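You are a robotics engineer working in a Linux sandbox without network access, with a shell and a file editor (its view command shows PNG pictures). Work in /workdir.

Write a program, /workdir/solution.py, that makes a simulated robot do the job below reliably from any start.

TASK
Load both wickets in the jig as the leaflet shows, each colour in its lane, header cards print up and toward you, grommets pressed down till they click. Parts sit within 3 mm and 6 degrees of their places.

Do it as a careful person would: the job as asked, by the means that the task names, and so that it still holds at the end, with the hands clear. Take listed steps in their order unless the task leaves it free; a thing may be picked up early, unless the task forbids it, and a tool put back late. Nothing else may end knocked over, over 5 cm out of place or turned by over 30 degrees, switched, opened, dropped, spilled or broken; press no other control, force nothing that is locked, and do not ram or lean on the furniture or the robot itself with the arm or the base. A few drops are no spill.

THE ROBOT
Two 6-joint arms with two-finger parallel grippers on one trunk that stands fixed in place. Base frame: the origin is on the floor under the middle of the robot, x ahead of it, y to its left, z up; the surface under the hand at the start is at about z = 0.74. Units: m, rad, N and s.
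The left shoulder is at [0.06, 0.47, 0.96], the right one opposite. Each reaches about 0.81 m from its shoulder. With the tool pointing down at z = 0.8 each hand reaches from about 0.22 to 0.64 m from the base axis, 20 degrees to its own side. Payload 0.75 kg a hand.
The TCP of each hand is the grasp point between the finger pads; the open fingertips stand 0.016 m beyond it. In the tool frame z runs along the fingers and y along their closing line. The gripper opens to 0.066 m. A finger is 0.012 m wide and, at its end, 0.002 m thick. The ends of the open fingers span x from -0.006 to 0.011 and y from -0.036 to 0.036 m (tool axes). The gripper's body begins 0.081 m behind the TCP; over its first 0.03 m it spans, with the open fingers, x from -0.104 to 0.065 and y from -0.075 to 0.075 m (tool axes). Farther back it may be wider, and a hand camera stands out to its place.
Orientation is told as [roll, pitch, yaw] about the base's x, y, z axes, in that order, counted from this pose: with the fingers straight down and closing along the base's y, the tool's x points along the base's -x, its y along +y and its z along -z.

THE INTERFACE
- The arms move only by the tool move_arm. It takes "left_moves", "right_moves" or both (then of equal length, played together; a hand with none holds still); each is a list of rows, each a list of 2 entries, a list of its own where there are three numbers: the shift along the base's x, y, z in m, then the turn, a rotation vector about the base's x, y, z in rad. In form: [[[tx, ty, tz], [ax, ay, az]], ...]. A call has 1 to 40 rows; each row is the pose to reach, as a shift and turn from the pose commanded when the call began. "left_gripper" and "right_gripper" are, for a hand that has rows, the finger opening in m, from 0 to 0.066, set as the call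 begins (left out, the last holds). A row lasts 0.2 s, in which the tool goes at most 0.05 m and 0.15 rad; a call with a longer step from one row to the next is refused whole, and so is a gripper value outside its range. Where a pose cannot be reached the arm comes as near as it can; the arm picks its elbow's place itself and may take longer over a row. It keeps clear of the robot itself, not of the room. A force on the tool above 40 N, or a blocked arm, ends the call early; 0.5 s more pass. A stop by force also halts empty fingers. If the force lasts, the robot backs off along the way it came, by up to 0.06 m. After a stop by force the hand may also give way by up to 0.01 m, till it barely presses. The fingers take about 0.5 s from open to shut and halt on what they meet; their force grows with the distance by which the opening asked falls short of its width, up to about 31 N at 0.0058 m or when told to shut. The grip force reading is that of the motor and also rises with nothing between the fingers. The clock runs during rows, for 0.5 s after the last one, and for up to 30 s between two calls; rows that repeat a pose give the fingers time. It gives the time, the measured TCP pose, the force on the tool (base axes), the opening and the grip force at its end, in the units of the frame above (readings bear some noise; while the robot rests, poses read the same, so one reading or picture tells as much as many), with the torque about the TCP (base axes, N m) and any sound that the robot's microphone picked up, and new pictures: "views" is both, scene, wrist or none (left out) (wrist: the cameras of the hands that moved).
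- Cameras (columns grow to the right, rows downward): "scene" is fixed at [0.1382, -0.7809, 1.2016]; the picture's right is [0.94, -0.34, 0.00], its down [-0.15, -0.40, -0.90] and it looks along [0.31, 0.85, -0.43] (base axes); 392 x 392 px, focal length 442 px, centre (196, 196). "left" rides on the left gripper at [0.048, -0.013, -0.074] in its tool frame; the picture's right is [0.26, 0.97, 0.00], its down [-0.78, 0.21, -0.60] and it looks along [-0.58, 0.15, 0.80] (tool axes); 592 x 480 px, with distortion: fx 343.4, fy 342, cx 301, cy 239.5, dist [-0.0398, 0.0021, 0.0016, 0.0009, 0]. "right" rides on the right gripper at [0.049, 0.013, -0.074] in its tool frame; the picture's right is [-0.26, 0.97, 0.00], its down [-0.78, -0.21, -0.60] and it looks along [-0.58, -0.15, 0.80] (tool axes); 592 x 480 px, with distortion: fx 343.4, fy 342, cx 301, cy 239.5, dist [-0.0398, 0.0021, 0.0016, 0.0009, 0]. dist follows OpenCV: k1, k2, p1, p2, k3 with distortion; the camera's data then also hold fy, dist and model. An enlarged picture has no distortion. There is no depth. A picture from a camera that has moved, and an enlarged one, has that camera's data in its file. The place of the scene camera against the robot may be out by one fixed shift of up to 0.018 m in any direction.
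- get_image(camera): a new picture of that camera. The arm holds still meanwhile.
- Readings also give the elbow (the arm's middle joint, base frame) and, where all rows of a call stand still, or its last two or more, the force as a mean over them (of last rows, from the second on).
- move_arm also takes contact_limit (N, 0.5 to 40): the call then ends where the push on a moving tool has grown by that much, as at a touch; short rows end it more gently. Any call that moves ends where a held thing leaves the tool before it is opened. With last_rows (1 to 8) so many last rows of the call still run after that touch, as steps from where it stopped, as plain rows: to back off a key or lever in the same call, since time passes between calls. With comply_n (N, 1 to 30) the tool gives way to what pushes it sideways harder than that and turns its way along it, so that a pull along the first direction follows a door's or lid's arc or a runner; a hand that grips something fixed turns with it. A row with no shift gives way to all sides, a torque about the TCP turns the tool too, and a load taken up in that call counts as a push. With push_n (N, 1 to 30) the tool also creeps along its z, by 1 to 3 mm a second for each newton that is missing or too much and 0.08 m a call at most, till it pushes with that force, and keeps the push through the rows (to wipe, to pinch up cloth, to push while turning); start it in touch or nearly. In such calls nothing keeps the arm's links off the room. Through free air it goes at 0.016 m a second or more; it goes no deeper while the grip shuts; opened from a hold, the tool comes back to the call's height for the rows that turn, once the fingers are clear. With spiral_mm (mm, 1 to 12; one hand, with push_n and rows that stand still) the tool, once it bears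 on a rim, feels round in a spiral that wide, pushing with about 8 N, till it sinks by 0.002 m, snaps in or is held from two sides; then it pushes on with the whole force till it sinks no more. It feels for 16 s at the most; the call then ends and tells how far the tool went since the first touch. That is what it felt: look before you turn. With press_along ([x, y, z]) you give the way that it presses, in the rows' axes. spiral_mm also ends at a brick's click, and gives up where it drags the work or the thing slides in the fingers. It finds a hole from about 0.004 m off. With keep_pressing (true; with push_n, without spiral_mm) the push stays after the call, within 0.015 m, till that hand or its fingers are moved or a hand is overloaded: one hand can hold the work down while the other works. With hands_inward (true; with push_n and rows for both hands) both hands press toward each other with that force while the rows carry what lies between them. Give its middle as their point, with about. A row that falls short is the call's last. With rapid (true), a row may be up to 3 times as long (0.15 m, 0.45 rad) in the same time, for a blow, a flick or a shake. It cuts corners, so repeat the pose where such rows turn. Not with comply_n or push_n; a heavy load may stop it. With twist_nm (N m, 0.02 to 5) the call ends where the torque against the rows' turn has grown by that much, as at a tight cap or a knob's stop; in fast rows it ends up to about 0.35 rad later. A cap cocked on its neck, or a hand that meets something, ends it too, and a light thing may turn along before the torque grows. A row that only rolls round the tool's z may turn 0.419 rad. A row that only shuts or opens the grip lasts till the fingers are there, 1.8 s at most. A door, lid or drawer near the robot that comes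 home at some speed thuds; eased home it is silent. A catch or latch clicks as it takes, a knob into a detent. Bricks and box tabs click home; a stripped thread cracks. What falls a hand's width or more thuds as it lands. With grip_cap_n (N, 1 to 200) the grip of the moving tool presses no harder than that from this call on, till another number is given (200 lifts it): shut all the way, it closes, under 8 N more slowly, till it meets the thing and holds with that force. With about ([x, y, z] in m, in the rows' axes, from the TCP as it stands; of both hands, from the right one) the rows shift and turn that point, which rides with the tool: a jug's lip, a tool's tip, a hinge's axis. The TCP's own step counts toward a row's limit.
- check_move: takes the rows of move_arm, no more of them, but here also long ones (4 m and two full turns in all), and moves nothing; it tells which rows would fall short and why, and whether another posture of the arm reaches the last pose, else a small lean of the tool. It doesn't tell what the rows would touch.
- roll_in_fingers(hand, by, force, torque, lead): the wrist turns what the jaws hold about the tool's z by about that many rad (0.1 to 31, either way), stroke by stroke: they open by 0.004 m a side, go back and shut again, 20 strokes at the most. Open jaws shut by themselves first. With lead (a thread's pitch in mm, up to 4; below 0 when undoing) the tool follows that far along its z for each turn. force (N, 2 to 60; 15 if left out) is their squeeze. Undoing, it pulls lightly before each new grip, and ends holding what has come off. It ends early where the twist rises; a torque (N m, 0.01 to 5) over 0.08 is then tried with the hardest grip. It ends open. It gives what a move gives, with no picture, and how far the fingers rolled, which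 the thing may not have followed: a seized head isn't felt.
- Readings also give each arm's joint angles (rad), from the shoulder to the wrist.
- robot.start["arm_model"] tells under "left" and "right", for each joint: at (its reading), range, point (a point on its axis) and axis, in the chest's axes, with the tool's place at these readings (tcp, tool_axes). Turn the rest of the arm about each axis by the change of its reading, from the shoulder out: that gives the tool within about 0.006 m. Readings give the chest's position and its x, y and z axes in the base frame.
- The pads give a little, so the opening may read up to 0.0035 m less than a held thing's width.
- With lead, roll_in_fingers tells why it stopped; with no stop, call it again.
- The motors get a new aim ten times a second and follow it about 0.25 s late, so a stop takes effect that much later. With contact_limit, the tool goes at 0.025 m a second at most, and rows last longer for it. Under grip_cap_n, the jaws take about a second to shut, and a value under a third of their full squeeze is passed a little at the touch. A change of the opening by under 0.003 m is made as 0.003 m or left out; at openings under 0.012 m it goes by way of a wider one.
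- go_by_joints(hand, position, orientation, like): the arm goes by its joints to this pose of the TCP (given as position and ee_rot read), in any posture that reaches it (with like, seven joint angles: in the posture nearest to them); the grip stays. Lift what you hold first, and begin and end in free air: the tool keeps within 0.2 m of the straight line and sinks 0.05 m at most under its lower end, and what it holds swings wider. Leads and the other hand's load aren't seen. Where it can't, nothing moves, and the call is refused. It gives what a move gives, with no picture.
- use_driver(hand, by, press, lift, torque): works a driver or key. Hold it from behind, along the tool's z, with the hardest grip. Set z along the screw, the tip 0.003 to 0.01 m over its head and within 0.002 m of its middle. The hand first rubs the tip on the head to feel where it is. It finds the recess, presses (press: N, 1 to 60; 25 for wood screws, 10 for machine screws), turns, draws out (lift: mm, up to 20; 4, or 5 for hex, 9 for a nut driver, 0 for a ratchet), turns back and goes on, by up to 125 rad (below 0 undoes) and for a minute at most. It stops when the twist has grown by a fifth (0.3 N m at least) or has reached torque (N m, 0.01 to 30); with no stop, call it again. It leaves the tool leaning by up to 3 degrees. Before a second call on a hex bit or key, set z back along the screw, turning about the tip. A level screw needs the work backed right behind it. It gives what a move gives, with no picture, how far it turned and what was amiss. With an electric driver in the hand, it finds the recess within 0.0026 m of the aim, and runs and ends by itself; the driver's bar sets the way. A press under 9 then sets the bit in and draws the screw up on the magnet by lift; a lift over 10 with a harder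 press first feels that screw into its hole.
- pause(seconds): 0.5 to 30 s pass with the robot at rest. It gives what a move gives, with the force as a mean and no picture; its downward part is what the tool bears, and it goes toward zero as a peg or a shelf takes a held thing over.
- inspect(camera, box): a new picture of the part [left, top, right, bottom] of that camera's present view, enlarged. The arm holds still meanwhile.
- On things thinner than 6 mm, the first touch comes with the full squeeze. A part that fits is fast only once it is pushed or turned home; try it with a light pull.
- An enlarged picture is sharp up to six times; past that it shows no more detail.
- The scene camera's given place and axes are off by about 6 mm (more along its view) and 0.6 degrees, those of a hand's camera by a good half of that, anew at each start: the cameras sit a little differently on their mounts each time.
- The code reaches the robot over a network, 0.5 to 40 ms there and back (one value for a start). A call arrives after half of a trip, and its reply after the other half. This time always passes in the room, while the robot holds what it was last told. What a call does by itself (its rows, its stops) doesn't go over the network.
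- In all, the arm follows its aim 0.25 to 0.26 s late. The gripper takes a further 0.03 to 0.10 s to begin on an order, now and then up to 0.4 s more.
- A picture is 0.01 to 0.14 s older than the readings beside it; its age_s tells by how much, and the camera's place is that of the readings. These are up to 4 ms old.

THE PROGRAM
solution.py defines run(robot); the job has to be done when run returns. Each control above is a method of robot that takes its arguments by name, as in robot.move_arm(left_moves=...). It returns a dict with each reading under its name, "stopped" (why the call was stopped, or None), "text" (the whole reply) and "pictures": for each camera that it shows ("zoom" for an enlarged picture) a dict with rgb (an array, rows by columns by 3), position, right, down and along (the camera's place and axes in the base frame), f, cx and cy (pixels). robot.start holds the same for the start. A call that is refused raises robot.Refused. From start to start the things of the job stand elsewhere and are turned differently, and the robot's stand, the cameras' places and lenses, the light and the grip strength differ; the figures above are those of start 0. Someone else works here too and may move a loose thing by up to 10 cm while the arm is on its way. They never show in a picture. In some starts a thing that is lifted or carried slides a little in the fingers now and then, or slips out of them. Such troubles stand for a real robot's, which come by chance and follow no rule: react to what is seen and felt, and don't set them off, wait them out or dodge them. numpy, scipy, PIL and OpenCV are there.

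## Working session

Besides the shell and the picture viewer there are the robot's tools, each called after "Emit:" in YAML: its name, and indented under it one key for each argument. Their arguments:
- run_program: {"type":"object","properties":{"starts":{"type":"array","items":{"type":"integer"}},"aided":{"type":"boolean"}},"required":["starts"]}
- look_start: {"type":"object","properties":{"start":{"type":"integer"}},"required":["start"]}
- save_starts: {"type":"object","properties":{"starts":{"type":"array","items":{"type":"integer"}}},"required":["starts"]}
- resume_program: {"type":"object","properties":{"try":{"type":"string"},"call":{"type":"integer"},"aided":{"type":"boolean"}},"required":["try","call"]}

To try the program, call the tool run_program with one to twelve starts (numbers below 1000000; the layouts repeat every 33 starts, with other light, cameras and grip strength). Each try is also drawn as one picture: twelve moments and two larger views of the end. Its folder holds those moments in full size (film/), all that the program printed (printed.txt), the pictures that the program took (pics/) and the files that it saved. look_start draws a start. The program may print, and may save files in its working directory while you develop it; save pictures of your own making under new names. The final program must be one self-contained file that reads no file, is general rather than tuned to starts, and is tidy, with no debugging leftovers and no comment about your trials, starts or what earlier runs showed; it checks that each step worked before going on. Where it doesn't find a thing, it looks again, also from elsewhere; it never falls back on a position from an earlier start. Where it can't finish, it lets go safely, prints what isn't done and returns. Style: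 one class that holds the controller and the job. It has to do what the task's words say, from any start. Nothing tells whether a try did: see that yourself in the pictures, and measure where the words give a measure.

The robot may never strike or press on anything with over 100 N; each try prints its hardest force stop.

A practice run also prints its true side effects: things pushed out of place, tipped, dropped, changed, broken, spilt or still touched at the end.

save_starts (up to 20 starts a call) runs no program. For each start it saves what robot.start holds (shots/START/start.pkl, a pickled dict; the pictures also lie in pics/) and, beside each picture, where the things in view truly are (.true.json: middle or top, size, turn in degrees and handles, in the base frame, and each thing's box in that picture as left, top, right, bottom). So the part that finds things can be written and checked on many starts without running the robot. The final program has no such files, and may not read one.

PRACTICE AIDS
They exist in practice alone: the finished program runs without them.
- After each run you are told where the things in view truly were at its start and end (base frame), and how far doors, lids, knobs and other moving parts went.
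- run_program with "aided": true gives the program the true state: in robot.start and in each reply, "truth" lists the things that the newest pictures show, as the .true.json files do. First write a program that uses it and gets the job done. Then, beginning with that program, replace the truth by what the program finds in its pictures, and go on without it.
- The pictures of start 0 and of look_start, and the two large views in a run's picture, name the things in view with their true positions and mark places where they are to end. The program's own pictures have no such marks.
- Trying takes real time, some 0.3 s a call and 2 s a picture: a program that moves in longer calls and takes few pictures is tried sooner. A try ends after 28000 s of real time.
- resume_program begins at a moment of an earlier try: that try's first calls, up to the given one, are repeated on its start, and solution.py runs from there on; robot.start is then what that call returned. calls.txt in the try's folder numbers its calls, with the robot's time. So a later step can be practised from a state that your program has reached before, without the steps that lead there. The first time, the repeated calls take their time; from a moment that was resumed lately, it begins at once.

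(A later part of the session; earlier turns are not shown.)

```bash
cd /workdir; wc -l dev/core.py; sed -n 1,420p dev/core.py
```

```text
1259 dev/core.py
"""Loads two wire wickets in the jig: wickets, backing cards, bag wads, header cards, grommets.

Each arm first calibrates itself against the jig with its hand camera. From then on all poses are
in the jig's frame: the origin lies on the table under the middle between the two slots, x points
away from the robot and z up. Things are found by colour, measured by fitting their edges, and
measured again in the fingers before they are set in.
"""
from itertools import product
from types import SimpleNamespace as Record

import cv2
import numpy as np
from scipy.optimize import least_squares
from scipy.spatial.transform import Rotation

SIDES = ("left", "right")

# ---- The robot (m, rad) ----
UPPER_ARM, FOREARM, HAND, JOINT_AXES = (0.05955, 0.0, 0.3), 0.3, 0.1998, (2, 1, 1, 2, 1, 2)
# How far a joint's command must lead its reading against its load and its friction, at lift angles 0 and 1.
SAG = np.array([[0, -13.5, -5.5, 0, -1.5, 0], [0, -27.5, -5.5, 0, -1.5, 0]]) * 1e-3
PLAY = np.array([[1.3, 10, 2, 1.2, 0.3, 1.2], [1.3, 16, 2, 1.2, 0.3, 1.2]]) * 1e-3
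STIFFNESS = np.array([43, 265, 227, 10, 37, 10])  # N m per rad
DOWN = np.diag([-1.0, 1.0, -1.0, 1.0])  # the tool pointing down and facing along x
TIP = np.array([0.0036, 0.0, 0.0151])  # midway between the fingertips, in the tool frame
OPEN, TRUNK_FRONT = 0.066, 0.15
# A finger's cross-sections from the tip up: z, x range, and y range beyond half the opening.
FINGER = np.array([[0.0151, -0.0013, 0.0085, 0.0, 0.0019],
                   [-0.0399, -0.0207, 0.0196, 0.0051, 0.0254],
                   [-0.0520, -0.0270, 0.0290, 0.0065, 0.0280],
                   [-0.0810, -0.0270, 0.0270, 0.0080, 0.0280]])

# ---- The things of the job (m); a flat part's origin lies under the middle between its holes ----
TABLE_Z, JIG_TOP, REST_TOP, SLOT_FLOOR, LANE_Y, LEG_Y = 0.74, 0.026, 0.014, 0.005, 0.052, 0.016
LEG_RADIUS, HOLE_RADIUS, BORE_RADIUS = 0.002, 0.003, 0.00225
LEAFLET_SLOPE = np.radians(63)
BOXES = {
    "jig": ((-0.195, -0.100, 0), (0.045, 0.100, JIG_TOP)),
    "leaflet": ((0, -0.210, 0), (0.200, 0.210, 0.265)),
    "holder": ((-0.022, -0.032, 0), (0.022, 0.032, 0.026)),
    "rest": ((-0.130, -0.018, 0), (0.130, 0.018, REST_TOP)),
    "wicket": ((-0.002, -0.018, 0), (0.002, 0.018, 0.082)),
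    "backing": ((-0.170, -0.028, 0), (0.016, 0.028, 0.004)),
    "blue": ((-0.170, -0.028, 0), (0.016, 0.028, 0.014)),
    "pink": ((-0.170, -0.028, 0), (0.016, 0.028, 0.014)),
    "header": ((-0.026, -0.028, 0), (0.016, 0.028, 0.004)),
    "grommet": ((-0.007, -0.007, 0), (0.007, 0.007, 0.012)),
}
BOXES = {kind: np.array(box, float) for kind, box in BOXES.items()}
SQUEEZE = {"backing": 12, "header": 12}  # N; cards are held gently
DETOUR = 2.0  # what it costs to put a part down on its way, against the cost of an awkward hold
TABLE_FRONT = 0.2  # in the base frame
COUNTS = {"leaflet": 1, "blue": 2, "pink": 2, "backing": 2, "header": 2, "holder": 2, "grommet": 4}
TABLE = np.array([[-0.42, -0.72], [0.32, 0.66]])  # where things are looked for
BEHIND_JIG = np.array([[0.06, -0.25], [0.32, 0.25]])  # where the leaflet's foot is looked for
WADS, CARDS = ("blue", "pink"), ("backing", "header")
FLAT = WADS + CARDS
LABEL = np.array([[0.024, -0.026, JIG_TOP], [0.041, 0.026, JIG_TOP]])  # about a lane's middle
SLOT = np.array([[-0.00275, -0.0184, JIG_TOP], [0.00275, 0.0184, JIG_TOP]])
# Colours against the table's: log red/green, log blue/green, least log brightness.
COLOURS = {"jig": (0.25, -0.30, -0.9), "holder": (0.30, -0.28, -0.9), "rest": (0.28, -0.23, -0.9),
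           "backing": (0.33, -0.38, -0.9), "blue": (-0.31, 0.28, -0.7), "pink": (0.35, 0.15, -0.6),
           "header": (0.06, 0.04, 0.2), "leaflet": (0.06, 0.04, 0.05), "grommet": (0.92, -0.03, -1.9)}


def frame(shift=(0, 0, 0), turn=(0, 0, 0)):
    """Pose matrices from shifts and rotation vectors."""
    shift, turn = np.broadcast_arrays(np.asarray(shift, float), np.asarray(turn, float))
    pose = np.zeros(shift.shape[:-1] + (4, 4))
    rotation = Rotation.from_rotvec(np.array(turn).reshape(-1, 3)).as_matrix()
    pose[..., :3, :3] = rotation.reshape(shift.shape + (3,))
    pose[..., :3, 3] = shift
    pose[..., 3, 3] = 1
    return pose


def spin(axis, angle):
    """Pose matrices that turn about one coordinate axis."""
    pose = np.tile(np.eye(4), np.shape(angle) + (1, 1))
    i, j = (axis + 1) % 3, (axis + 2) % 3
    pose[..., i, i] = pose[..., j, j] = np.cos(angle)
    pose[..., j, i] = np.sin(angle)
    pose[..., i, j] = -pose[..., j, i]
    return pose


def twist(pose):
    """Shifts and rotation vectors of pose matrices, six numbers each."""
    turn = Rotation.from_matrix(pose[..., :3, :3].reshape(-1, 3, 3)).as_rotvec()
    return np.concatenate([pose[..., :3, 3], turn.reshape(pose.shape[:-2] + (3,))], -1)


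def inverse(pose):
    result = np.array(pose)
    result[..., :3, :3] = np.swapaxes(pose[..., :3, :3], -1, -2)
    result[..., :3, 3] = -np.einsum("...ij,...j->...i", result[..., :3, :3], pose[..., :3, 3])
    return result


def apply(pose, points):
    """Carries one point, or a list of points, by one pose or by many."""
    points = np.asarray(points, pose.dtype)
    if points.ndim == 1:
        return pose[..., :3, :3] @ points + pose[..., :3, 3]
    return points @ np.swapaxes(pose[..., :3, :3], -1, -2) + pose[..., None, :3, 3]


def raised(pose, height):
    return frame((0, 0, height)) @ pose


def length(vectors):
    return np.linalg.norm(vectors, axis=-1)


def heading(pose):
    return np.arctan2(pose[..., 1, 0], pose[..., 0, 0])


def wrap(angle):
    return (angle + np.pi) % (2 * np.pi) - np.pi


def grid(*axes):
    """All combinations of the given values, one per row."""
    return np.stack(np.meshgrid(*axes, indexing="ij"), -1).reshape(-1, len(axes))


def corners(box):
    return grid(*np.transpose(box))


def planes(points):
    """The six outward planes of a block whose eight corners are ordered as by corners()."""
    block, result = points.reshape(2, 2, 2, 3), []
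    for axis, end in product(range(3), range(2)):
        face = block.take(end, axis).reshape(4, 3)
        normal = np.cross(face[3] - face[0], face[2] - face[1])
        normal *= np.sign(normal @ (face.mean(0) - points.mean(0))) / length(normal)
        result.append(np.append(normal, -(face @ normal).max()))
    return np.array(result)


def blocks(kind):
    """The corners of the convex blocks that make up a thing."""
    points = corners(BOXES[kind])
    if kind == "leaflet":
        points[:4, 0] = points[:4, 2] / np.tan(LEAFLET_SLOPE)
    if kind == "wicket":
        return [points * (1, LEG_RADIUS / points[-1, 1], 1) + (0, y, 0) for y in (LEG_Y, -LEG_Y)]
    return [points]


def finger_blocks(opening):
    """The corners of the blocks that make up both fingers, in the tool frame."""
    return np.array([[(cut[1 + i], side * (opening / 2 + cut[3 + j]), cut[0])
                      for i, j, cut in product(range(2), range(2), FINGER[n:n + 2])]
                     for n, side in product(range(len(FINGER) - 1), (1, -1))])


def hidden(eye, points, solids):
    """Which points lie behind any of the solids, as seen from the eye."""
    if not len(solids):
        return np.zeros(len(points), bool)
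    height = solids[..., :3] @ eye + solids[..., 3]
    rate = np.einsum("spk,nk->nsp", solids[..., :3], points - eye)
    crossing = -height / np.where(abs(rate) < 1e-12, 1e-12, rate)
    enter = np.where(rate < 0, crossing, 0).max(-1)
    leave = np.where(rate >= 0, crossing, 0.99).min(-1)
    return (enter < leave).any(-1)


def ring(centre, radius, count=16):
    """A level circle as a list of short segments."""
    angle = np.linspace(0, 2 * np.pi, count + 1)
    points = np.add(centre, 1.013 * radius * np.stack([np.cos(angle), np.sin(angle), 0 * angle], -1))
    return list(zip(points, points[1:]))


def rod_sides(start, end, radius, eye):
    """The two outlines of a cylinder as seen from the eye."""
    start, end = np.array(start, float), np.array(end, float)
    across = np.cross(end - start, eye - start)
    across *= radius / length(across)
    return [(start + across, end + across), (start - across, end - across)]


def box_edges(box, eye):
    """The edges of a box that the eye can see; a box without height gives its four sides."""
    facing = np.array([eye < box[0], eye > box[1]])
    edges = []
    for axis, i, j in product(range(3), range(2), range(2)):
        u, v = (axis + 1) % 3, (axis + 2) % 3
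        if box[1, axis] > box[0, axis] and (facing[i, u] or facing[j, v]):
            edge = box.copy()
            edge[:, u], edge[:, v] = box[i, u], box[j, v]
            edges.append(edge)
    return list(np.unique(edges, axis=0)) if edges else []


def outline(kind, eye):
    """The segments that a thing shows to the eye, in the thing's frame."""
    if kind == "fingers":
        return [block[[a, b]] for block in finger_blocks(OPEN)[:2] for a, b in ((0, 1), (0, 4), (6, 7))]
    if kind == "leaflet":
        return [blocks(kind)[0][[a, b]] for a, b in ((0, 1), (0, 2), (2, 3))]
    top = BOXES[kind][1, 2]
    if kind == "wicket":
        legs = [((0, y, 0.004), (0, y, top - LEG_RADIUS)) for y in (LEG_Y, -LEG_Y)]
        edges = rod_sides((0, -0.013, LEG_RADIUS), (0, 0.013, LEG_RADIUS), LEG_RADIUS, eye)
        for foot, head in legs:
            sides = rod_sides(foot, head, LEG_RADIUS, eye)
            across = sides[0][1] - head
            up = np.cross(eye - head, across) / length(eye - head)
            arc = [head + np.cos(a) * across + np.sin(a) * up * np.sign(up[2]) for a in np.linspace(0, np.pi, 7)]
            edges += sides + list(zip(arc, arc[1:]))
        return edges
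    if kind == "grommet":
        radius = BOXES[kind][1, 0]
        near = [edge for edge in ring((0, 0, 0), radius, 24) if edge[0][:2] @ eye[:2] > 0]
        return (near + ring((0, 0, top), radius, 24) + ring((0, 0, top), BORE_RADIUS, 12)
                + rod_sides((0, 0, 0), (0, 0, top), radius, eye))
    edges = box_edges(BOXES[kind], eye)
    if kind in FLAT:
        edges += ring((0, LEG_Y, top), HOLE_RADIUS) + ring((0, -LEG_Y, top), HOLE_RADIUS)
    if kind == "jig":
        for y in (LANE_Y, -LANE_Y):
            edges += box_edges(LABEL + (0, y, 0), eye)
            far = -np.sign(eye[0]) * SLOT[1, 0]  # a slot's far side shows two edges, so it is left out
            edges += [edge for edge in box_edges(SLOT + (0, y, 0), eye) if not (edge[:, 0] == far).all()]
    return edges


def project(view, points):
    """Pixels of points that are given in the camera's frame."""
    return points[..., :2] / np.maximum(points[..., 2:], 1e-3) * view.focal + view.centre


def sample(image, pixels):
    """Interpolated values of an image; zero outside it."""
    flat = np.ascontiguousarray(pixels, np.float32).reshape(-1, pixels.shape[-2], 2)
    return cv2.remap(image, flat, None, cv2.INTER_LINEAR).reshape(pixels.shape[:-1] + image.shape[2:])


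class Trouble(Exception):
    """A step didn't work."""


class WicketLoader:
    """The controller and the job."""

    def __init__(self, robot):
        self.robot = robot
        self.random = np.random.default_rng(0)
        self.arms = [self.describe_arm(side, robot.start) for side in SIDES]
        self.things, self.lanes, self.places, self.last_seen = [], [], [], None
        self.read(robot.start)

    # ---------------------------------------------------------------- kinematics

    @staticmethod
    def describe_arm(side, start):
        """What is known of an arm before its calibration."""
        model, picture = start["arm_model"][side], start["pictures"][side]
        joints = [0, 1, 3, 4, 5, 6]
        mirror = -1 if side == "left" else 1
        tool = frame(start[side + "_position"], Rotation.from_euler("xyz", start[side + "_ee_rot"]).as_rotvec())
        axes = Rotation.from_matrix(np.transpose([picture[key] for key in ("right", "down", "along")]))
        mount = inverse(tool @ DOWN) @ frame(picture["position"], axes.as_rotvec())
        centre = np.array([picture["cx"], picture["cy"]]) - 0.5
        lens = np.array([[picture["f"], 0, centre[0]], [0, picture["fy"], centre[1]], [0, 0, 1]])
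        ideal = np.array([[picture["f"], 0, centre[0]], [0, picture["f"], centre[1]], [0, 0, 1]])
        rectify = cv2.initUndistortRectifyMap(lens, np.array(picture["dist"], float), None, ideal,
                                              picture["rgb"].shape[1::-1], cv2.CV_32FC1)
        return Record(side=side, outward=-mirror, joints=joints, signs=np.array([mirror, 1, 1, mirror, 1, mirror]),
                      limits=np.array(model["range"])[joints],
                      shoulder=np.add(model["point"][1], start["chest position"]),
                      base=frame((0, 0, -TABLE_Z)), offsets=np.zeros(6), mount=mount, given_mount=mount,
                      focal=picture["f"], centre=centre, rectify=rectify, table_colour=None,
                      command=None, ways=np.zeros(6), held=None, grip=None, sightings=[])

    @staticmethod
    def links(arm, q):
        """The frames of the six joints and of the tool in the base frame."""
        steps = [arm.shoulder, (0, 0, 0), UPPER_ARM, (0, 0, FOREARM), (0, 0, 0), (0, 0, 0)]
        pose, result = np.eye(4), []
        for joint, (step, axis) in enumerate(zip(steps, JOINT_AXES)):
            turn = spin(axis, q[..., joint])
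            turn[..., :3, 3] = step
            pose = pose @ turn
            result.append(pose)
        return result + [pose @ frame((0, 0, HAND))]

    def jacobian(self, arm, q, point=(0, 0, 0)):
        """How a point of the tool shifts and the tool turns with each joint, in the base frame."""
        *links, tool = self.links(arm, q)
        axes = np.array([link[:3, axis] for link, axis in zip(links, JOINT_AXES)])
        levers = apply(tool, point) - np.array([link[:3, 3] for link in links])
        return np.vstack([np.cross(axes, levers).T, axes.T])

    def tool(self, arm, q=None):
        """The tool's true pose at these joint readings, or at the present ones."""
        return arm.base @ self.links(arm, (arm.q if q is None else q) + arm.offsets)[-1]

    @staticmethod
    def joints_for(arm, poses):
        """Joint readings that give these true tool poses, and the room (rad) left to the arm's limits."""
        poses = inverse(arm.base) @ poses
        x, y, z = np.moveaxis(poses[..., :3, 3] - HAND * poses[..., :3, 2] - arm.shoulder, -1, 0)
        upper, crank = length(UPPER_ARM), np.arctan2(UPPER_ARM[0], UPPER_ARM[2])
        cosine = (x * x + y * y + z * z - upper ** 2 - FOREARM ** 2) / (2 * upper * FOREARM)
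        bend = np.arccos(np.clip(cosine, -1, np.cos(0.2)))
        swing = np.arctan2(y, x)
        lift = np.arctan2(np.hypot(x, y), z) - np.arctan2(FOREARM * np.sin(bend), upper + FOREARM * np.cos(bend))
        wrist = spin(1, -lift - bend) @ spin(2, -swing) @ poses
        q = np.stack([swing, lift - crank, bend + crank, np.arctan2(wrist[..., 1, 2], wrist[..., 0, 2]),
                      np.arccos(np.clip(wrist[..., 2, 2], -1, 1)), np.arctan2(wrist[..., 2, 1], -wrist[..., 2, 0])], -1)
        q = q - arm.offsets
        room = np.minimum(q - arm.limits[:, 0], arm.limits[:, 1] - q).min(-1)
        room = np.minimum.reduce([room, np.cos(0.2) - cosine + 0.02, q[..., 4] - 0.25, 1.9 - abs(q[..., 3]),
                                  3 * (x + arm.shoulder[0] - TRUNK_FRONT)])
        return np.clip(q, arm.limits[:, 0] + 0.02, arm.limits[:, 1] - 0.02), room - 0.02

    def read(self, reply):
        """Takes over the readings of a reply; the joint and tool readings are weighed together."""
        self.reply = reply
        weights = np.repeat([1 / 0.00013, 1 / 0.0006], 3)
        for arm in self.arms:
            q = np.array(reply[arm.side + "_joint angles"])[arm.joints] * arm.signs
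            tool, jacobian = self.links(arm, q)[-1], self.jacobian(arm, q) * weights[:, None]
            turn = Rotation.from_euler("xyz", reply[arm.side + "_ee_rot"]).as_matrix() @ (DOWN @ inverse(tool))[:3, :3]
            error = np.append(reply[arm.side + "_position"] - tool[:3, 3], Rotation.from_matrix(turn).as_rotvec())
            arm.q = q + np.linalg.solve(jacobian.T @ jacobian + np.eye(6) / 0.0006 ** 2, jacobian.T @ (error * weights))
            arm.opening = reply[arm.side + "_gripper_width"]
            if arm.held:
                arm.held.pose = self.tool(arm) @ arm.grip
        return reply

    # ---------------------------------------------------------------- motion

    @staticmethod
    def lead(q, ways):
        """How far the command must be ahead of joints that move these ways."""
        sag, play = (table[0] + np.clip(q[1], -0.3, 1.2) * (table[1] - table[0]) for table in (SAG, PLAY))
        return sag + ways * play

    def anchor(self, arm):
        """Makes the commanded pose known by commanding the present one outright."""
        arm.ways = np.zeros(6)
        arm.command = arm.q + self.lead(arm.q, arm.ways)
        pose = self.links(arm, arm.command)[-1]
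        self.read(self.robot.go_by_joints(
            hand=arm.side, position=pose[:3, 3].tolist(),
            orientation=Rotation.from_matrix((pose @ DOWN)[:3, :3]).as_euler("xyz").tolist(),
            like=list(self.reply[arm.side + "_joint angles"])))

    def follow(self, arm, waypoints, stride=0.04, opening=None, **options):
        """Commands the joint waypoints in turn, at most stride m a row."""
        rows, last = [], arm.command
        for waypoint in waypoints:
            poses = self.links(arm, np.linspace(last, waypoint, 9))[-1]
            steps = twist(inverse(poses[:-1]) @ poses[1:])
            count = 8 * max(length(steps[:, :3]).max() / stride, length(steps[:, 3:]).max() / (3.2 * stride))
            rows += list(np.linspace(last, waypoint, max(1, int(np.ceil(count))) + 1)[1:])
            last = waypoint
        if opening is not None:
            options[arm.side + "_gripper"] = float(opening)
        while rows:
            start = self.links(arm, arm.command)[-1]
            poses = self.links(arm, np.array(rows[:40]))[-1]
            turns = twist(poses @ inverse(start))[:, 3:]
            count = int(np.argmax(np.append(length(turns) > 2.6, True)))
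            moves = [[(pose[:3, 3] - start[:3, 3]).tolist(), turn.tolist()] for pose, turn in zip(poses, turns[:count])]
            self.read(self.robot.move_arm(**{arm.side + "_moves": moves}, **options))
            arm.command, rows = rows[count - 1], rows[count:]
            if self.reply["stopped"]:
                reason = self.reply["stopped"]
                self.anchor(arm)
                raise Trouble(f"the {arm.side} arm was stopped: {reason}")

    def commands(self, arm, path, extra=0.0):
        """The commands that take the joints from where they are through these readings."""
        commands = []
        for last, q in zip([arm.q, *path], path):
            arm.ways = np.where(abs(q - last) > 0.0003, np.sign(q - last), arm.ways)
            commands += [last + self.lead(last, arm.ways) + extra] * (not commands) + [q + self.lead(q, arm.ways) + extra]
        return commands

    def glide(self, arm, pose, stride=0.008, opening=None):
        """Moves the tool straight to a pose. What the command leads by beyond the rule is kept up."""
        start = self.tool(arm)
        step = twist(inverse(start) @ pose)
        count = int(max(length(step[:3]), length(step[3:]) / 5) / stride) + 1
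        shares = np.arange(1, count + 1)[:, None] / count
        path = self.joints_for(arm, start @ frame(shares * step[:3], shares * step[3:]))[0]
        commands = self.commands(arm, path, np.clip(arm.command - arm.q - self.lead(arm.q, arm.ways), -0.012, 0.012))
        self.follow(arm, commands + commands[-1:] * 2, opening=opening)

    def rise(self, arm, height, stride=0.008, opening=None):
        """Moves the tool straight up, or down."""
        self.glide(arm, raised(self.tool(arm), height), stride, opening)

    def miss(self, arm, pose, point):
        """The shift of a point that rides with the tool, and the turn, still needed to reach a tool pose."""
        tool = self.tool(arm)
        return np.append(apply(pose, point) - apply(tool, point), twist(pose @ inverse(tool))[3:])

    def settle(self, arm, pose, point=TIP):
        """Brings the tool to within a few millimetres of a pose in free air."""
        for attempt in range(7):
            miss = self.miss(arm, pose, point)
            if length(miss[:3]) < 0.0025 + 0.0003 * attempt and length(miss[3:]) < 0.02:
                return
            if attempt == 3:
                self.anchor(arm)
            self.glide(arm, pose)
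        raise Trouble(f"the {arm.side} arm stays off its aim")

    def trim(self, arm, pose, point, tolerance):
        """Takes out a point's level miss with the joints that have little friction, at the price of a slight lean."""
```

```bash
cd /workdir; sed -n 420,850p dev/core.py
```

```text
        """Takes out a point's level miss with the joints that have little friction, at the price of a slight lean."""
        light, weights = [0, 3, 4, 5], np.array([1, 1, 0, 0.02, 0.02, 0.1])
        for attempt in range(12):
            miss = self.miss(arm, pose, point)
            if length(miss[:2]) < tolerance * (1 + attempt / 12):
                return
            jacobian = self.jacobian(arm, arm.q, point)[:, light] * weights[:, None]
            step = np.zeros(6)
            step[light] = np.linalg.lstsq(jacobian, (miss.reshape(2, 3) @ arm.base[:3, :3]).ravel() * weights, None)[0]
            arm.ways = np.where(abs(step) > 0.0003, np.sign(step), arm.ways)
            self.follow(arm, [arm.command + 0.7 * np.clip(step, -0.02, 0.02)] * 2)

    def sink(self, arm, pose, point, stride=0.002):
        """Lowers the tool till a point is at a pose's height. False if it stays above."""
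        for _ in range(3):
            if self.miss(arm, pose, point)[2] < -0.001:
                self.rise(arm, self.miss(arm, pose, point)[2], stride)
        return self.miss(arm, pose, point)[2] > -0.002

    def approach(self, arm, pose, point, tolerance):
        """Comes down on a pose in small steps, so that all joints are under way and a point is on its line."""
        self.settle(arm, raised(pose, 0.008), point)
        for height, slack in ((0.004, 1.6), (0, 1)):
            self.rise(arm, min(self.miss(arm, pose, point)[2] + height, -0.001), 0.002)
            self.trim(arm, pose, point, slack * tolerance)

    def set_fingers(self, arm, opening, squeeze=200):
        self.follow(arm, [arm.command] * 3, opening=opening, grip_cap_n=squeeze)

    # ---------------------------------------------------------------- collisions

    def of_kind(self, *kinds):
        return [thing for thing in self.things if thing.kind in kinds]

    def solids(self, without=()):
        """The planes of all known things but the given ones."""
        result = [planes(apply(thing.pose, block)) for thing in self.things for block in blocks(thing.kind)
                  if not any(thing is other for other in without)]
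        return np.array(result).reshape(-1, 6, 4)

    @staticmethod
    def hand_spheres(opening):
        """Spheres (x, y, z, radius) that cover the gripper, in the tool frame."""
        spheres = []
        for rise in (0.001, 0.004, 0.009, 0.015, 0.023, 0.033, 0.046, 0.062, 0.080):
            z = TIP[2] - rise
            front, rear, inner, outer = (np.interp(-z, -FINGER[:, 0], column) for column in FINGER[:, 1:].T)
            radius = (outer - inner) / 2
            for x, side in product(np.linspace(front + radius, rear - radius, 3), (1, -1)):
                spheres.append((x, side * (opening / 2 + inner + radius), z, radius))
        spheres += [(x, y, -0.096, 0.020) for x, y in grid((-0.014, 0.014), np.linspace(-0.061, 0.061, 7))]
        spheres += [(0.054, y, -0.083, 0.016) for y in (-0.015, 0, 0.015)] + [(0.035, 0, -0.09, 0.01)]
        spheres += [(x, y, -0.118, 0.025) for x, y in grid((-0.085, -0.06), (-0.008, 0.008))]
        spheres += [(0, 0, z, 0.042) for z in (-0.135, -0.17, -0.205)]
        return np.array(spheres)

    @staticmethod
    def part_spheres(kind, pose):
        """Spheres that cover a part at this pose."""
        low, high = BOXES[kind]
        radius = (high - low).min() / 2
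        spots = [np.linspace(a + radius, b - radius, 1 + int(np.ceil((b - a - 2 * radius) / 0.012 - 1e-6)))
                 for a, b in zip(low, high)]
        centres = apply(pose, grid(*spots))
        return np.column_stack([centres, np.full(len(centres), radius)])

    @staticmethod
    def clearance(poses, spheres, solids, floor=0.0):
        """The least gap between the spheres, carried by each pose, and the solids or the floor."""
        centres = apply(poses.astype(np.float32), spheres[:, :3])
        gap = centres[..., 2] - floor
        bounds = corners([centres.reshape(-1, 3).min(0), centres.reshape(-1, 3).max(0)])
        for solid in solids.astype(np.float32):
            if (bounds @ solid[:, :3].T + solid[:, 3]).min(0).max() < 0.07:
                gap = np.minimum(gap, np.maximum.reduce([centres @ plane[:3] + plane[3] for plane in solid]))
        return (gap - spheres[:, 3]).min(-1)

    def travel(self, arm, goal, opening=None):
        """Goes through free air to these joint readings, rising as far as the way needs."""
        spheres = self.hand_spheres(max(arm.opening, opening or 0))
        if arm.held:
            spheres = np.vstack([spheres, self.part_spheres(arm.held.kind, arm.grip)])
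        solids = self.solids(without=[arm.held])
        ends = self.tool(arm, np.array([arm.q, goal]))
        best = None
        for height in (0, 0.06, 0.09, 0.12, 0.15, 0.18, 0.22, 0.26):
            raised = frame(np.outer(np.maximum(height - ends[:, 2, 3], 0), (0, 0, 1))) @ ends
            high = [q if np.allclose(pose, end) else self.joints_for(arm, pose)[0]
                    for q, pose, end in zip((arm.q, goal), raised, ends)]
            gap = self.clearance(self.tool(arm, np.linspace(*high, 40)), spheres, solids).min()
            if best is None or gap > best[0] + 0.002:
                best = gap, high
            if gap > 0.025:
                break
        route = [arm.q, *best[1], goal]
        route = [q for last, q in zip(route, route[1:]) if abs(q - last).max() > 1e-6] + [goal]
        self.follow(arm, self.commands(arm, route), 0.025 if arm.held else 0.045, opening)

    def park(self, arm):
        """Takes an arm out of the way, high on its own side."""
        pose = arm.base @ frame((0.27, arm.outward * 0.52, TABLE_Z + 0.26)) @ DOWN
        goal = self.joints_for(arm, pose)[0]
        if abs(goal - arm.q).max() > 0.15:
            self.travel(arm, goal)

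    def take_turn(self, arm):
        """Parks the other arm, so that this one has the table to itself."""
        for other in self.arms:
            if other is not arm:
                self.park(other)

    # ---------------------------------------------------------------- pictures

    def look(self, arm):
        """A rectified picture from the hand's camera, with what is needed to measure in it."""
        self.follow(arm, [arm.command], views="wrist")
        picture = self.reply["pictures"][arm.side]
        image = cv2.remap(picture["rgb"].astype(np.float32), *arm.rectify, cv2.INTER_CUBIC, borderMode=cv2.BORDER_REPLICATE)
        view = Record(arm=arm, q=arm.q, opening=arm.opening, image=cv2.GaussianBlur(image, (0, 0), 0.7),
                      focal=arm.focal, centre=arm.centre, camera=self.tool(arm) @ arm.mount)
        self.mask_fingers(view)
        return view

    @staticmethod
    def mask_fingers(view):
        """Notes which pixels of a view show the room, not the fingers."""
        rows, columns = view.image.shape[:2]
        pixels = grid(np.arange(1.5, rows, 4), np.arange(1.5, columns, 4))[:, ::-1]
        rays = np.column_stack([(pixels - view.centre) / view.focal, np.ones(len(pixels))])
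        fingers = np.array([planes(block) for block in finger_blocks(view.opening)])
        covered = hidden(view.arm.mount[:3, 3], apply(view.arm.mount, rays), fingers)
        free = cv2.resize(1 - covered.reshape(rows // 4, -1).astype(np.float32), (columns, rows))
        view.free = cv2.erode(np.float32(free > 0.5), np.ones((9, 9)), borderValue=0)

    def learn_table_colour(self, view):
        """Takes the commonest near-grey colour on the table as the camera's white balance."""
        arm = view.arm
        spots = apply(arm.base, grid(np.arange(0.22, 0.6, 0.004), np.arange(-0.4, 0.5, 0.004), [TABLE_Z]))
        pixels = project(view, apply(inverse(view.camera), spots))
        shades = np.log(sample(view.image, pixels[None])[0][sample(view.free, pixels[None])[0] > 0.9] + 4)
        tints = shades[:, [0, 2]] - shades[:, 1:2]
        counts, reds, blues = np.histogram2d(*tints.T, np.arange(-0.2, 0.14, 0.01))
        red, blue = np.unravel_index(cv2.GaussianBlur(counts, (0, 0), 1.5).argmax(), counts.shape)
        common = length(tints - (reds[red] + 0.005, blues[blue] + 0.005)) < 0.035
        arm.table_colour = np.percentile(shades[common], 60, axis=0).astype(np.float32)

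    @staticmethod
    def likeness(view, kind):
        """How well each pixel has the thing's colour, from -1 to 1; 0 where the fingers are."""
        red, green, blue = cv2.split(np.log(np.maximum(view.image, 0) + 4) - view.arm.table_colour)
        want_red, want_blue, darkest = COLOURS[kind]
        red, blue, strength = red - green, blue - green, float(np.hypot(want_red, want_blue))
        along, across = (red * want_red + blue * want_blue) / strength, (red * want_blue - blue * want_red) / strength
        glare = np.clip((view.image.min(-1) - 190) / 50, 0, 1) * (kind in WADS)
        miss = np.maximum(0.55 * strength * (1 - glare) - along, 0) + np.maximum(along - 1.3 * strength - 0.05, 0)
        miss = (miss / 0.06) ** 2 + (across / (0.1 if darkest > 0 else 0.05 + 0.12 * strength) / (1 + glare)) ** 2
        miss += (np.minimum(green - darkest, 0) / 0.1) ** 2
        return (2 * np.exp(-miss / 2) - 1) * view.free

    @staticmethod
    def edge_field(view, free):
        """Per pixel, the direction of any edge as a doubled-angle vector of length up to 1."""
        dx, dy = (cv2.Sobel(view.image, cv2.CV_32F, *order, scale=1 / 8) for order in ((1, 0), (0, 1)))
        xx, yy, xy = ((a * b) @ np.ones(3, np.float32) for a, b in ((dx, dx), (dy, dy), (dx, dy)))
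        return np.dstack([xx - yy, 2 * xy]) * (free / (xx + yy + 60))[..., None]

    # ---------------------------------------------------------------- measuring

    @staticmethod
    def visible_edges(view, kind, pose, solids, spacing):
        """Points on a thing's visible edges, about spacing pixels apart, and the edges' directions."""
        eye = view.camera[:3, 3]
        local_eye = apply(inverse(pose), eye)
        points, directions = [np.zeros((0, 3))], [np.zeros((0, 3))]
        for start, end in outline(kind, local_eye):
            span, distance = length(end - start), length((start + end) / 2 - local_eye)
            count = max(1, int(span / distance * view.focal / spacing))
            points.append(start + np.outer((np.arange(count) + 0.5) / count, end - start))
            directions.append(np.tile((end - start) / span, (count, 1)))
        points, directions = np.vstack(points), np.vstack(directions)
        seen = ~hidden(eye, apply(pose, points), solids)
        return points[seen], directions[seen]

    def locate(self, kind, guess, views, spread, pivot=None, without=()):
        """Fits a thing's edges to the views.

        spread holds the six standard deviations of the guess along and about the pivot's axes.
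        The result tells the pose, the share of visible edge points that met an edge (support),
        their number, the share of the top that has the right colour, and the fit's information.
        """
        pivot = guess @ frame(BOXES[kind].mean(0)) if pivot is None else pivot
        spread, seat = np.asarray(spread, float), inverse(pivot) @ guess
        solids = self.solids(without) if kind != "fingers" else np.zeros((0, 6, 4))
        clues = [self.clues(view, kind, guess, solids) for view in views]
        shifts = self.random.normal(size=(1500, 6)) * spread
        shifts[0] = 0
        for blur, scatter in ((6, 0.3), (3, 0.12), (2, 0.05), (1.2, 0)):
            poses = pivot @ frame(shifts[:, :3], shifts[:, 3:]) @ seat
            score = sum(self.agreement(clue, poses, blur) for clue in clues)
            score = score / max(score.max(), 1e-6) - 0.004 * ((shifts / spread) ** 2).sum(1)
            best = shifts[np.argsort(-score)[:40]]
            shifts = np.repeat(best, 20, 0)
            shifts += self.random.normal(size=shifts.shape) * spread * scatter * (np.arange(len(shifts)) % 20 > 0)[:, None]
        fits = [self.refine(kind, clues, pivot, seat, shift, spread, solids) for shift in (best[0], best[12], np.zeros(6))]
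        return max(fits, key=lambda fit: fit.merit)

    def clues(self, view, kind, pose, solids):
        """What one view offers for finding a thing near this pose."""
        free = view.free if kind != "fingers" else cv2.erode(np.ones_like(view.free), np.ones((9, 9)), borderValue=0)
        points, directions = self.visible_edges(view, kind, pose, solids, 12)
        clue = Record(view=view, free=free, field=self.edge_field(view, free), points=points, directions=directions,
                      colour=None)
        if kind in COLOURS and kind != "leaflet" and view.arm.table_colour is not None:
            low, high = BOXES[kind]
            inset = np.linspace(0.2, 0.8, 4) if kind == "grommet" else np.linspace(0.06, 0.94, 6)
            face = low + grid(inset, inset, [1]) * (high - low)
            clue.face = face[~hidden(view.camera[:3, 3], apply(pose, face), solids)]
            clue.colour = self.likeness(view, kind) if len(clue.face) else None
        return clue

    @staticmethod
    def agreement(clue, poses, blur):
        """How well a view's edges and colours agree with each of the poses."""
        if not len(clue.points):
            return np.zeros(len(poses))
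        poses = (inverse(clue.view.camera) @ poses).astype(np.float32)
        pixels = project(clue.view, apply(poses, clue.points))
        du, dv = np.moveaxis(project(clue.view, apply(poses, clue.points + 0.001 * clue.directions)) - pixels, -1, 0)
        field = sample(cv2.GaussianBlur(clue.field, (0, 0), blur), pixels)
        score = ((field[..., 0] * (dv * dv - du * du) - field[..., 1] * 2 * du * dv) / (du * du + dv * dv + 1e-9)).sum(1)
        score *= 1 + blur / 2
        if clue.colour is not None:
            colour = sample(cv2.GaussianBlur(clue.colour, (0, 0), blur / 2), project(clue.view, apply(poses, clue.face)))
            score += 0.4 * len(clue.points) * colour.mean(1)
        return score

    def refine(self, kind, clues, pivot, seat, shift, spread, solids):
        """Draws a pose onto the nearest edges by robust least squares."""
        pose = pivot @ frame(shift[:3], shift[3:]) @ seat
        edges = [self.visible_edges(clue.view, kind, pose, solids, 5) for clue in clues]
        for reach in (5, 3, 2, 2):
            moved = pivot @ frame(shift[:3], shift[3:])
            found = [self.edge_offsets(clue, moved @ seat, *edge, moved[:3, 3], reach) for clue, edge in zip(clues, edges)]
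            slopes, offsets, weights = (np.concatenate(column) for column in zip(*found))
            slopes = (slopes.reshape(-1, 2, 3) @ pivot[:3, :3]).reshape(-1, 6)
            step = np.zeros(6)
            for _ in range(5):
                weighted = slopes.T * weights / (1 + ((slopes @ step - offsets) / (0.25 * reach)) ** 2)
                step = np.linalg.solve(weighted @ slopes + np.diag(spread ** -2), weighted @ offsets - shift / spread ** 2)
            shift = shift + step
        pose = pivot @ frame(shift[:3], shift[3:]) @ seat
        colours = [sample(clue.colour, project(clue.view, apply(inverse(clue.view.camera) @ pose, clue.face))[None])[0]
                   for clue in clues if clue.colour is not None]
        colours = np.concatenate(colours + [[]])
        met = (weights > 0) & (abs(slopes @ step - offsets) < 1)
        return Record(pose=pose, support=met.sum() / max(len(met), 1), count=len(met), merit=2 * met.sum() - len(met), pivot=moved,
                      colour=np.mean(colours[colours != 0] > 0) if colours.any() else 1.0, information=weighted @ slopes)

    @staticmethod
    def edge_offsets(clue, pose, points, directions, centre, reach):
        """For edge points in view: how their pixels move with the pose, and the way to the picture's edge."""
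        view = clue.view
        local = apply(inverse(view.camera) @ pose, points)
        pixels = project(view, local)
        along = project(view, apply(inverse(view.camera) @ pose, points + 1e-4 * directions)) - pixels
        normals = along[:, ::-1] * (1, -1) / (length(along)[:, None] + 1e-12)
        steps = np.arange(-reach - 1, reach + 1.1, 0.5)
        lines = pixels[:, None] + normals[:, None] * steps[:, None]
        seen = (local[:, 2] > 0.02) & (sample(clue.free, lines).min(1) > 0.5) if len(points) else []
        if not np.any(seen):
            return np.zeros((0, 6)), np.zeros(0), np.zeros(0)
        profile = sample(view.image, lines[seen])
        strength = length(profile[:, 2:] - profile[:, :-2])
        before, at, after = strength[:, :-2], strength[:, 1:-1], strength[:, 2:]
        peaks = at * (at >= before) * (at > after) * np.exp(-0.5 * (steps[2:-2] / reach) ** 2)
        best = np.arange(len(peaks)), peaks.argmax(1)
        bend = np.minimum(before[best] - 2 * at[best] + after[best], -1e-6)
        offsets = steps[2:-2][best[1]] + np.clip(0.25 * (before[best] - after[best]) / bend, -0.5, 0.5)
        weights = np.clip((at[best] - 4) / 12, 0, 1) * (peaks[best] > 0)
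        local, normals = local[seen], normals[seen]
        slope = np.column_stack([normals, -(normals * local[:, :2]).sum(1) / local[:, 2]]) * view.focal / local[:, 2:]
        slope = slope @ view.camera[:3, :3].T
        return np.hstack([slope, np.cross(apply(pose, points[seen]) - centre, slope)]), offsets, weights

    def candidates(self, kind, views, area, height, most, without=()):
        """Level poses, best first, at which a thing's colour and size show in the area (low and high x, y)."""
        box = BOXES[kind] * ((0.06, 1, 0) if kind == "leaflet" else 1)  # the leaflet is known by its foot
        cell = 0.002 if kind == "grommet" else 0.003
        xs, ys = (np.arange(low, high, cell) for low, high in np.transpose(area))
        spots = grid(xs, ys, [height + box[1, 2]])
        solids = self.solids(without)
        total, seen = np.zeros((2, len(xs), len(ys)), np.float32)
        coarse = grid(xs[::3], ys[::3], [height + box[1, 2]])
        for view in views:
            local = apply(inverse(view.camera), spots)
            pixels = project(view, local).reshape(len(xs), len(ys), 2)
            clear = np.float32(~hidden(view.camera[:3, 3], coarse, solids)).reshape(len(xs[::3]), -1)
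            weight = cv2.resize(clear, (len(ys), len(xs))) * ((0.35 / length(local)) ** 3).reshape(total.shape)
            total += weight * sample(self.likeness(view, kind), pixels)
            seen += weight * sample(view.free, pixels)
        evidence = total / (seen + 0.05)
        half, rim = (box[1, :2] - box[0, :2]) / 2, 0.007
        size = int(np.ceil((length(half) + rim) / cell))
        offsets = grid(np.arange(-size, size + 1) * cell, np.arange(-size, size + 1) * cell, [0])
        best, turn = np.full((2,) + total.shape, -9.0)
        for angle in [0] if kind == "grommet" else np.radians(np.arange(-90, 90, 4)):
            outside = (abs(apply(spin(2, -angle), offsets)[:, :2]) - half).max(1).reshape(2 * size + 1, -1)
            inner, outer = outside < 0, (outside > 0.001) & (outside < rim)
            kernel = np.float32(0.6 * inner / inner.sum() - 0.4 * outer / outer.sum())
            score = cv2.filter2D(evidence, -1, kernel, borderType=cv2.BORDER_CONSTANT)
            turn[score > best], best = angle, np.maximum(best, score)
        poses, spots = [], spots.reshape(total.shape + (3,))
        while len(poses) < most and best.max() > 0.2:
            peak = np.unravel_index(best.argmax(), best.shape)
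            pose = frame(spots[peak], (0, 0, turn[peak]))
            poses.append(pose @ frame(-np.append(box[:, :2].mean(0), box[1, 2])))
            best[(abs((spots - spots[peak]) @ pose[:3, :2]) < 1.5 * half).all(-1)] = -9
        return poses

    # ---------------------------------------------------------------- calibration

    def viewpoint(self, arm, target, distance, yaw, lean):
        """Joint readings that aim the camera at a point, with the hand as near to this yaw and lean as can be."""
        yaws, leans = grid(np.radians(np.arange(-180, 180, 10)), np.radians(np.arange(-50, 51, 5))).T
        aimed = frame(-apply(arm.mount, (0, -0.05 * distance, distance)))
        poses = frame(target) @ spin(2, yaws) @ spin(1, -leans) @ DOWN @ aimed
        q, room = self.joints_for(arm, poses)
        usable = np.flatnonzero((room > 0.02) & (poses[:, 2, 3] > 0.11))
        if len(usable):
            usable = usable[self.clearance(poses[usable], self.hand_spheres(OPEN), self.solids()) > 0.025]
        if not len(usable):
            return None
        return q[usable[np.argmin((wrap(yaws - yaw) ** 2 + (3 * (leans - lean)) ** 2)[usable])]]

    def look_at(self, arm, target, distance, yaw, lean):
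        """A view of a point, or None where the arm can't get one."""
        for farther in (0, 0.05, 0.1, 0.2):
            q = self.viewpoint(arm, target, distance + farther, yaw, lean)
            if q is not None:
                self.take_turn(arm)
                self.travel(arm, q, None if arm.held else OPEN)
                return self.look(arm)
        return None

    def note_sighting(self, view, kind, fit):
        """Keeps the camera pose that a fit to the jig or the fingers implies, and calibrates anew."""
        seen = inverse(view.camera) @ fit.pivot
        lever = np.eye(6)
        lever[:3, 3:] = np.cross(np.eye(3), -inverse(seen)[:3, 3])
        floor = lever @ np.diag(np.repeat([0.0002, 0.0005], 3) ** 2) @ lever.T
        doubt = np.linalg.inv(fit.information + np.eye(6)) + floor
        view.arm.sightings.append(Record(q=view.q, of_jig=kind == "jig", seen=seen, seat=inverse(fit.pose) @ fit.pivot,
                                         weight=np.linalg.cholesky(np.linalg.inv(doubt)).T))
        self.calibrate(view.arm)
        view.camera = self.tool(view.arm, view.q) @ view.arm.mount
        self.mask_fingers(view)

    def calibrate(self, arm):
        """Fits the arm's place, its joint offsets and its camera's mount to all its sightings."""
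        q, of_jig, seen, seat, weight = (np.array([getattr(sighting, key) for sighting in arm.sightings])
                                         for key in ("q", "of_jig", "seen", "seat", "weight"))
        doubts = np.array([1, 1, 0.005, 0.002, 0.002, 1] + [0.025] * 6 + [0.004] * 3 + [0.01] * 3)
        expected = np.append(twist(arm.base) * (1, 1, 0, 0, 0, 1) - (0, 0, TABLE_Z, 0, 0, 0), np.zeros(12))

        def adopt(values):
            arm.base, arm.offsets = frame(values[:3], values[3:6]), values[6:12]
            arm.mount = arm.given_mount @ frame(values[12:15], values[15:])

        def residuals(values):
            adopt(values)
            cameras = np.where(of_jig[:, None, None], self.tool(arm, q), np.eye(4)) @ arm.mount
            errors = np.einsum("nij,nj->ni", weight, twist(inverse(cameras @ seen) @ seat))
            errors /= (1 + (errors ** 2).sum(1, keepdims=True) / 36) ** 0.25
            return np.append(errors, (values - expected) / doubts)

        start = np.concatenate([twist(arm.base), arm.offsets, twist(inverse(arm.given_mount) @ arm.mount)])
        adopt(least_squares(residuals, start, x_scale=1e-3, max_nfev=30).x)

    def find_jig(self, arm):
        """Looks for the jig with an arm that isn't calibrated yet, and ties the arm to the jig's frame."""
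        known = self.of_kind("jig")
        middle = np.array((-0.07, 0, 0) if known else (0.44, 0.04, 0))
        for x, y, yaw in ((0, 0, 0), (0, 0.1, 0.3), (0, -0.12, -0.3), (0.06, 0, -0.6 * arm.outward)):
            view = self.look_at(arm, middle + (x, y, 0), 0.40, yaw, -0.3)
            if view is None:
                continue
            self.learn_table_colour(view)
            if not arm.sightings:
                tool = self.tool(arm, view.q)
                fit = self.locate("fingers", tool, [view], [0.003] * 3 + [0.008] * 3, tool @ frame(TIP))
                if fit.support < 0.6:
                    continue
                self.note_sighting(view, "fingers", fit)
            area = [middle[:2] - 0.35, middle[:2] + 0.35]
            for guess in [np.eye(4)] if known else self.candidates("jig", [view], area, 0, 1):
                fit = self.locate("jig", guess, [view], (0.012, 0.012, 0.012, 0.03, 0.03, 0.05), without=known)
                if fit.support > 0.7 and fit.count > 80 and abs(heading(fit.pose)) < 0.6:
                    change = inverse(fit.pose)
                    arm.base, view.camera = change @ arm.base, change @ view.camera
                    fit.pivot, fit.pose = change @ fit.pivot, np.eye(4)
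                    self.note_sighting(view, "jig", fit)
                    if not known:
                        self.add("jig", np.eye(4))
                        for other in self.arms:
                            other.base = arm.base
                    return view
        raise Trouble("the jig wasn't found")

    def sight_jig(self, view, doubt):
        """Adds a view's sight of the jig to the calibration; doubt is how far (m) it may be from its place."""
        spread = np.array([1, 1, 0.7, 2, 2, 3]) * doubt
        fit = self.locate("jig", np.eye(4), [view], spread, without=self.of_kind("jig"))
        if fit.support > 0.6 and fit.count > 60:
            self.note_sighting(view, "jig", fit)
            return True
        return False

    def prepare_arm(self, arm):
        """Calibrates an arm on views of the jig from many sides. Returns the views."""
        views, sighted = [self.find_jig(arm)], 1
        for x, y, distance, yaw, lean in ((-0.06, 0, 0.30, -30, -10), (-0.04, 0, 0.26, -70, 0), (-0.03, 0.03, 0.24, -20, 20),
                                          (-0.02, 0.02, 0.22, 25, 0), (-0.06, 0.03, 0.27, 70, -15), (-0.05, 0, 0.26, 140, -35),
                                          (-0.01, -0.02, 0.22, -50, 25), (0, 0.04, 0.21, 0, -5),
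                                          (-0.05, 0, 0.32, 10, 10), (-0.05, 0, 0.30, -50, -20), (-0.05, 0.05, 0.28, 45, -20)):
            view = self.look_at(arm, (x, y * arm.outward, JIG_TOP), distance, np.radians(yaw) * arm.outward, np.radians(lean))
            if view and self.sight_jig(view, 0.008 if sighted < 4 else 0.003):
                views.append(view)
                sighted += 1
            if sighted == 9:
                break
        if sighted < 6:
```

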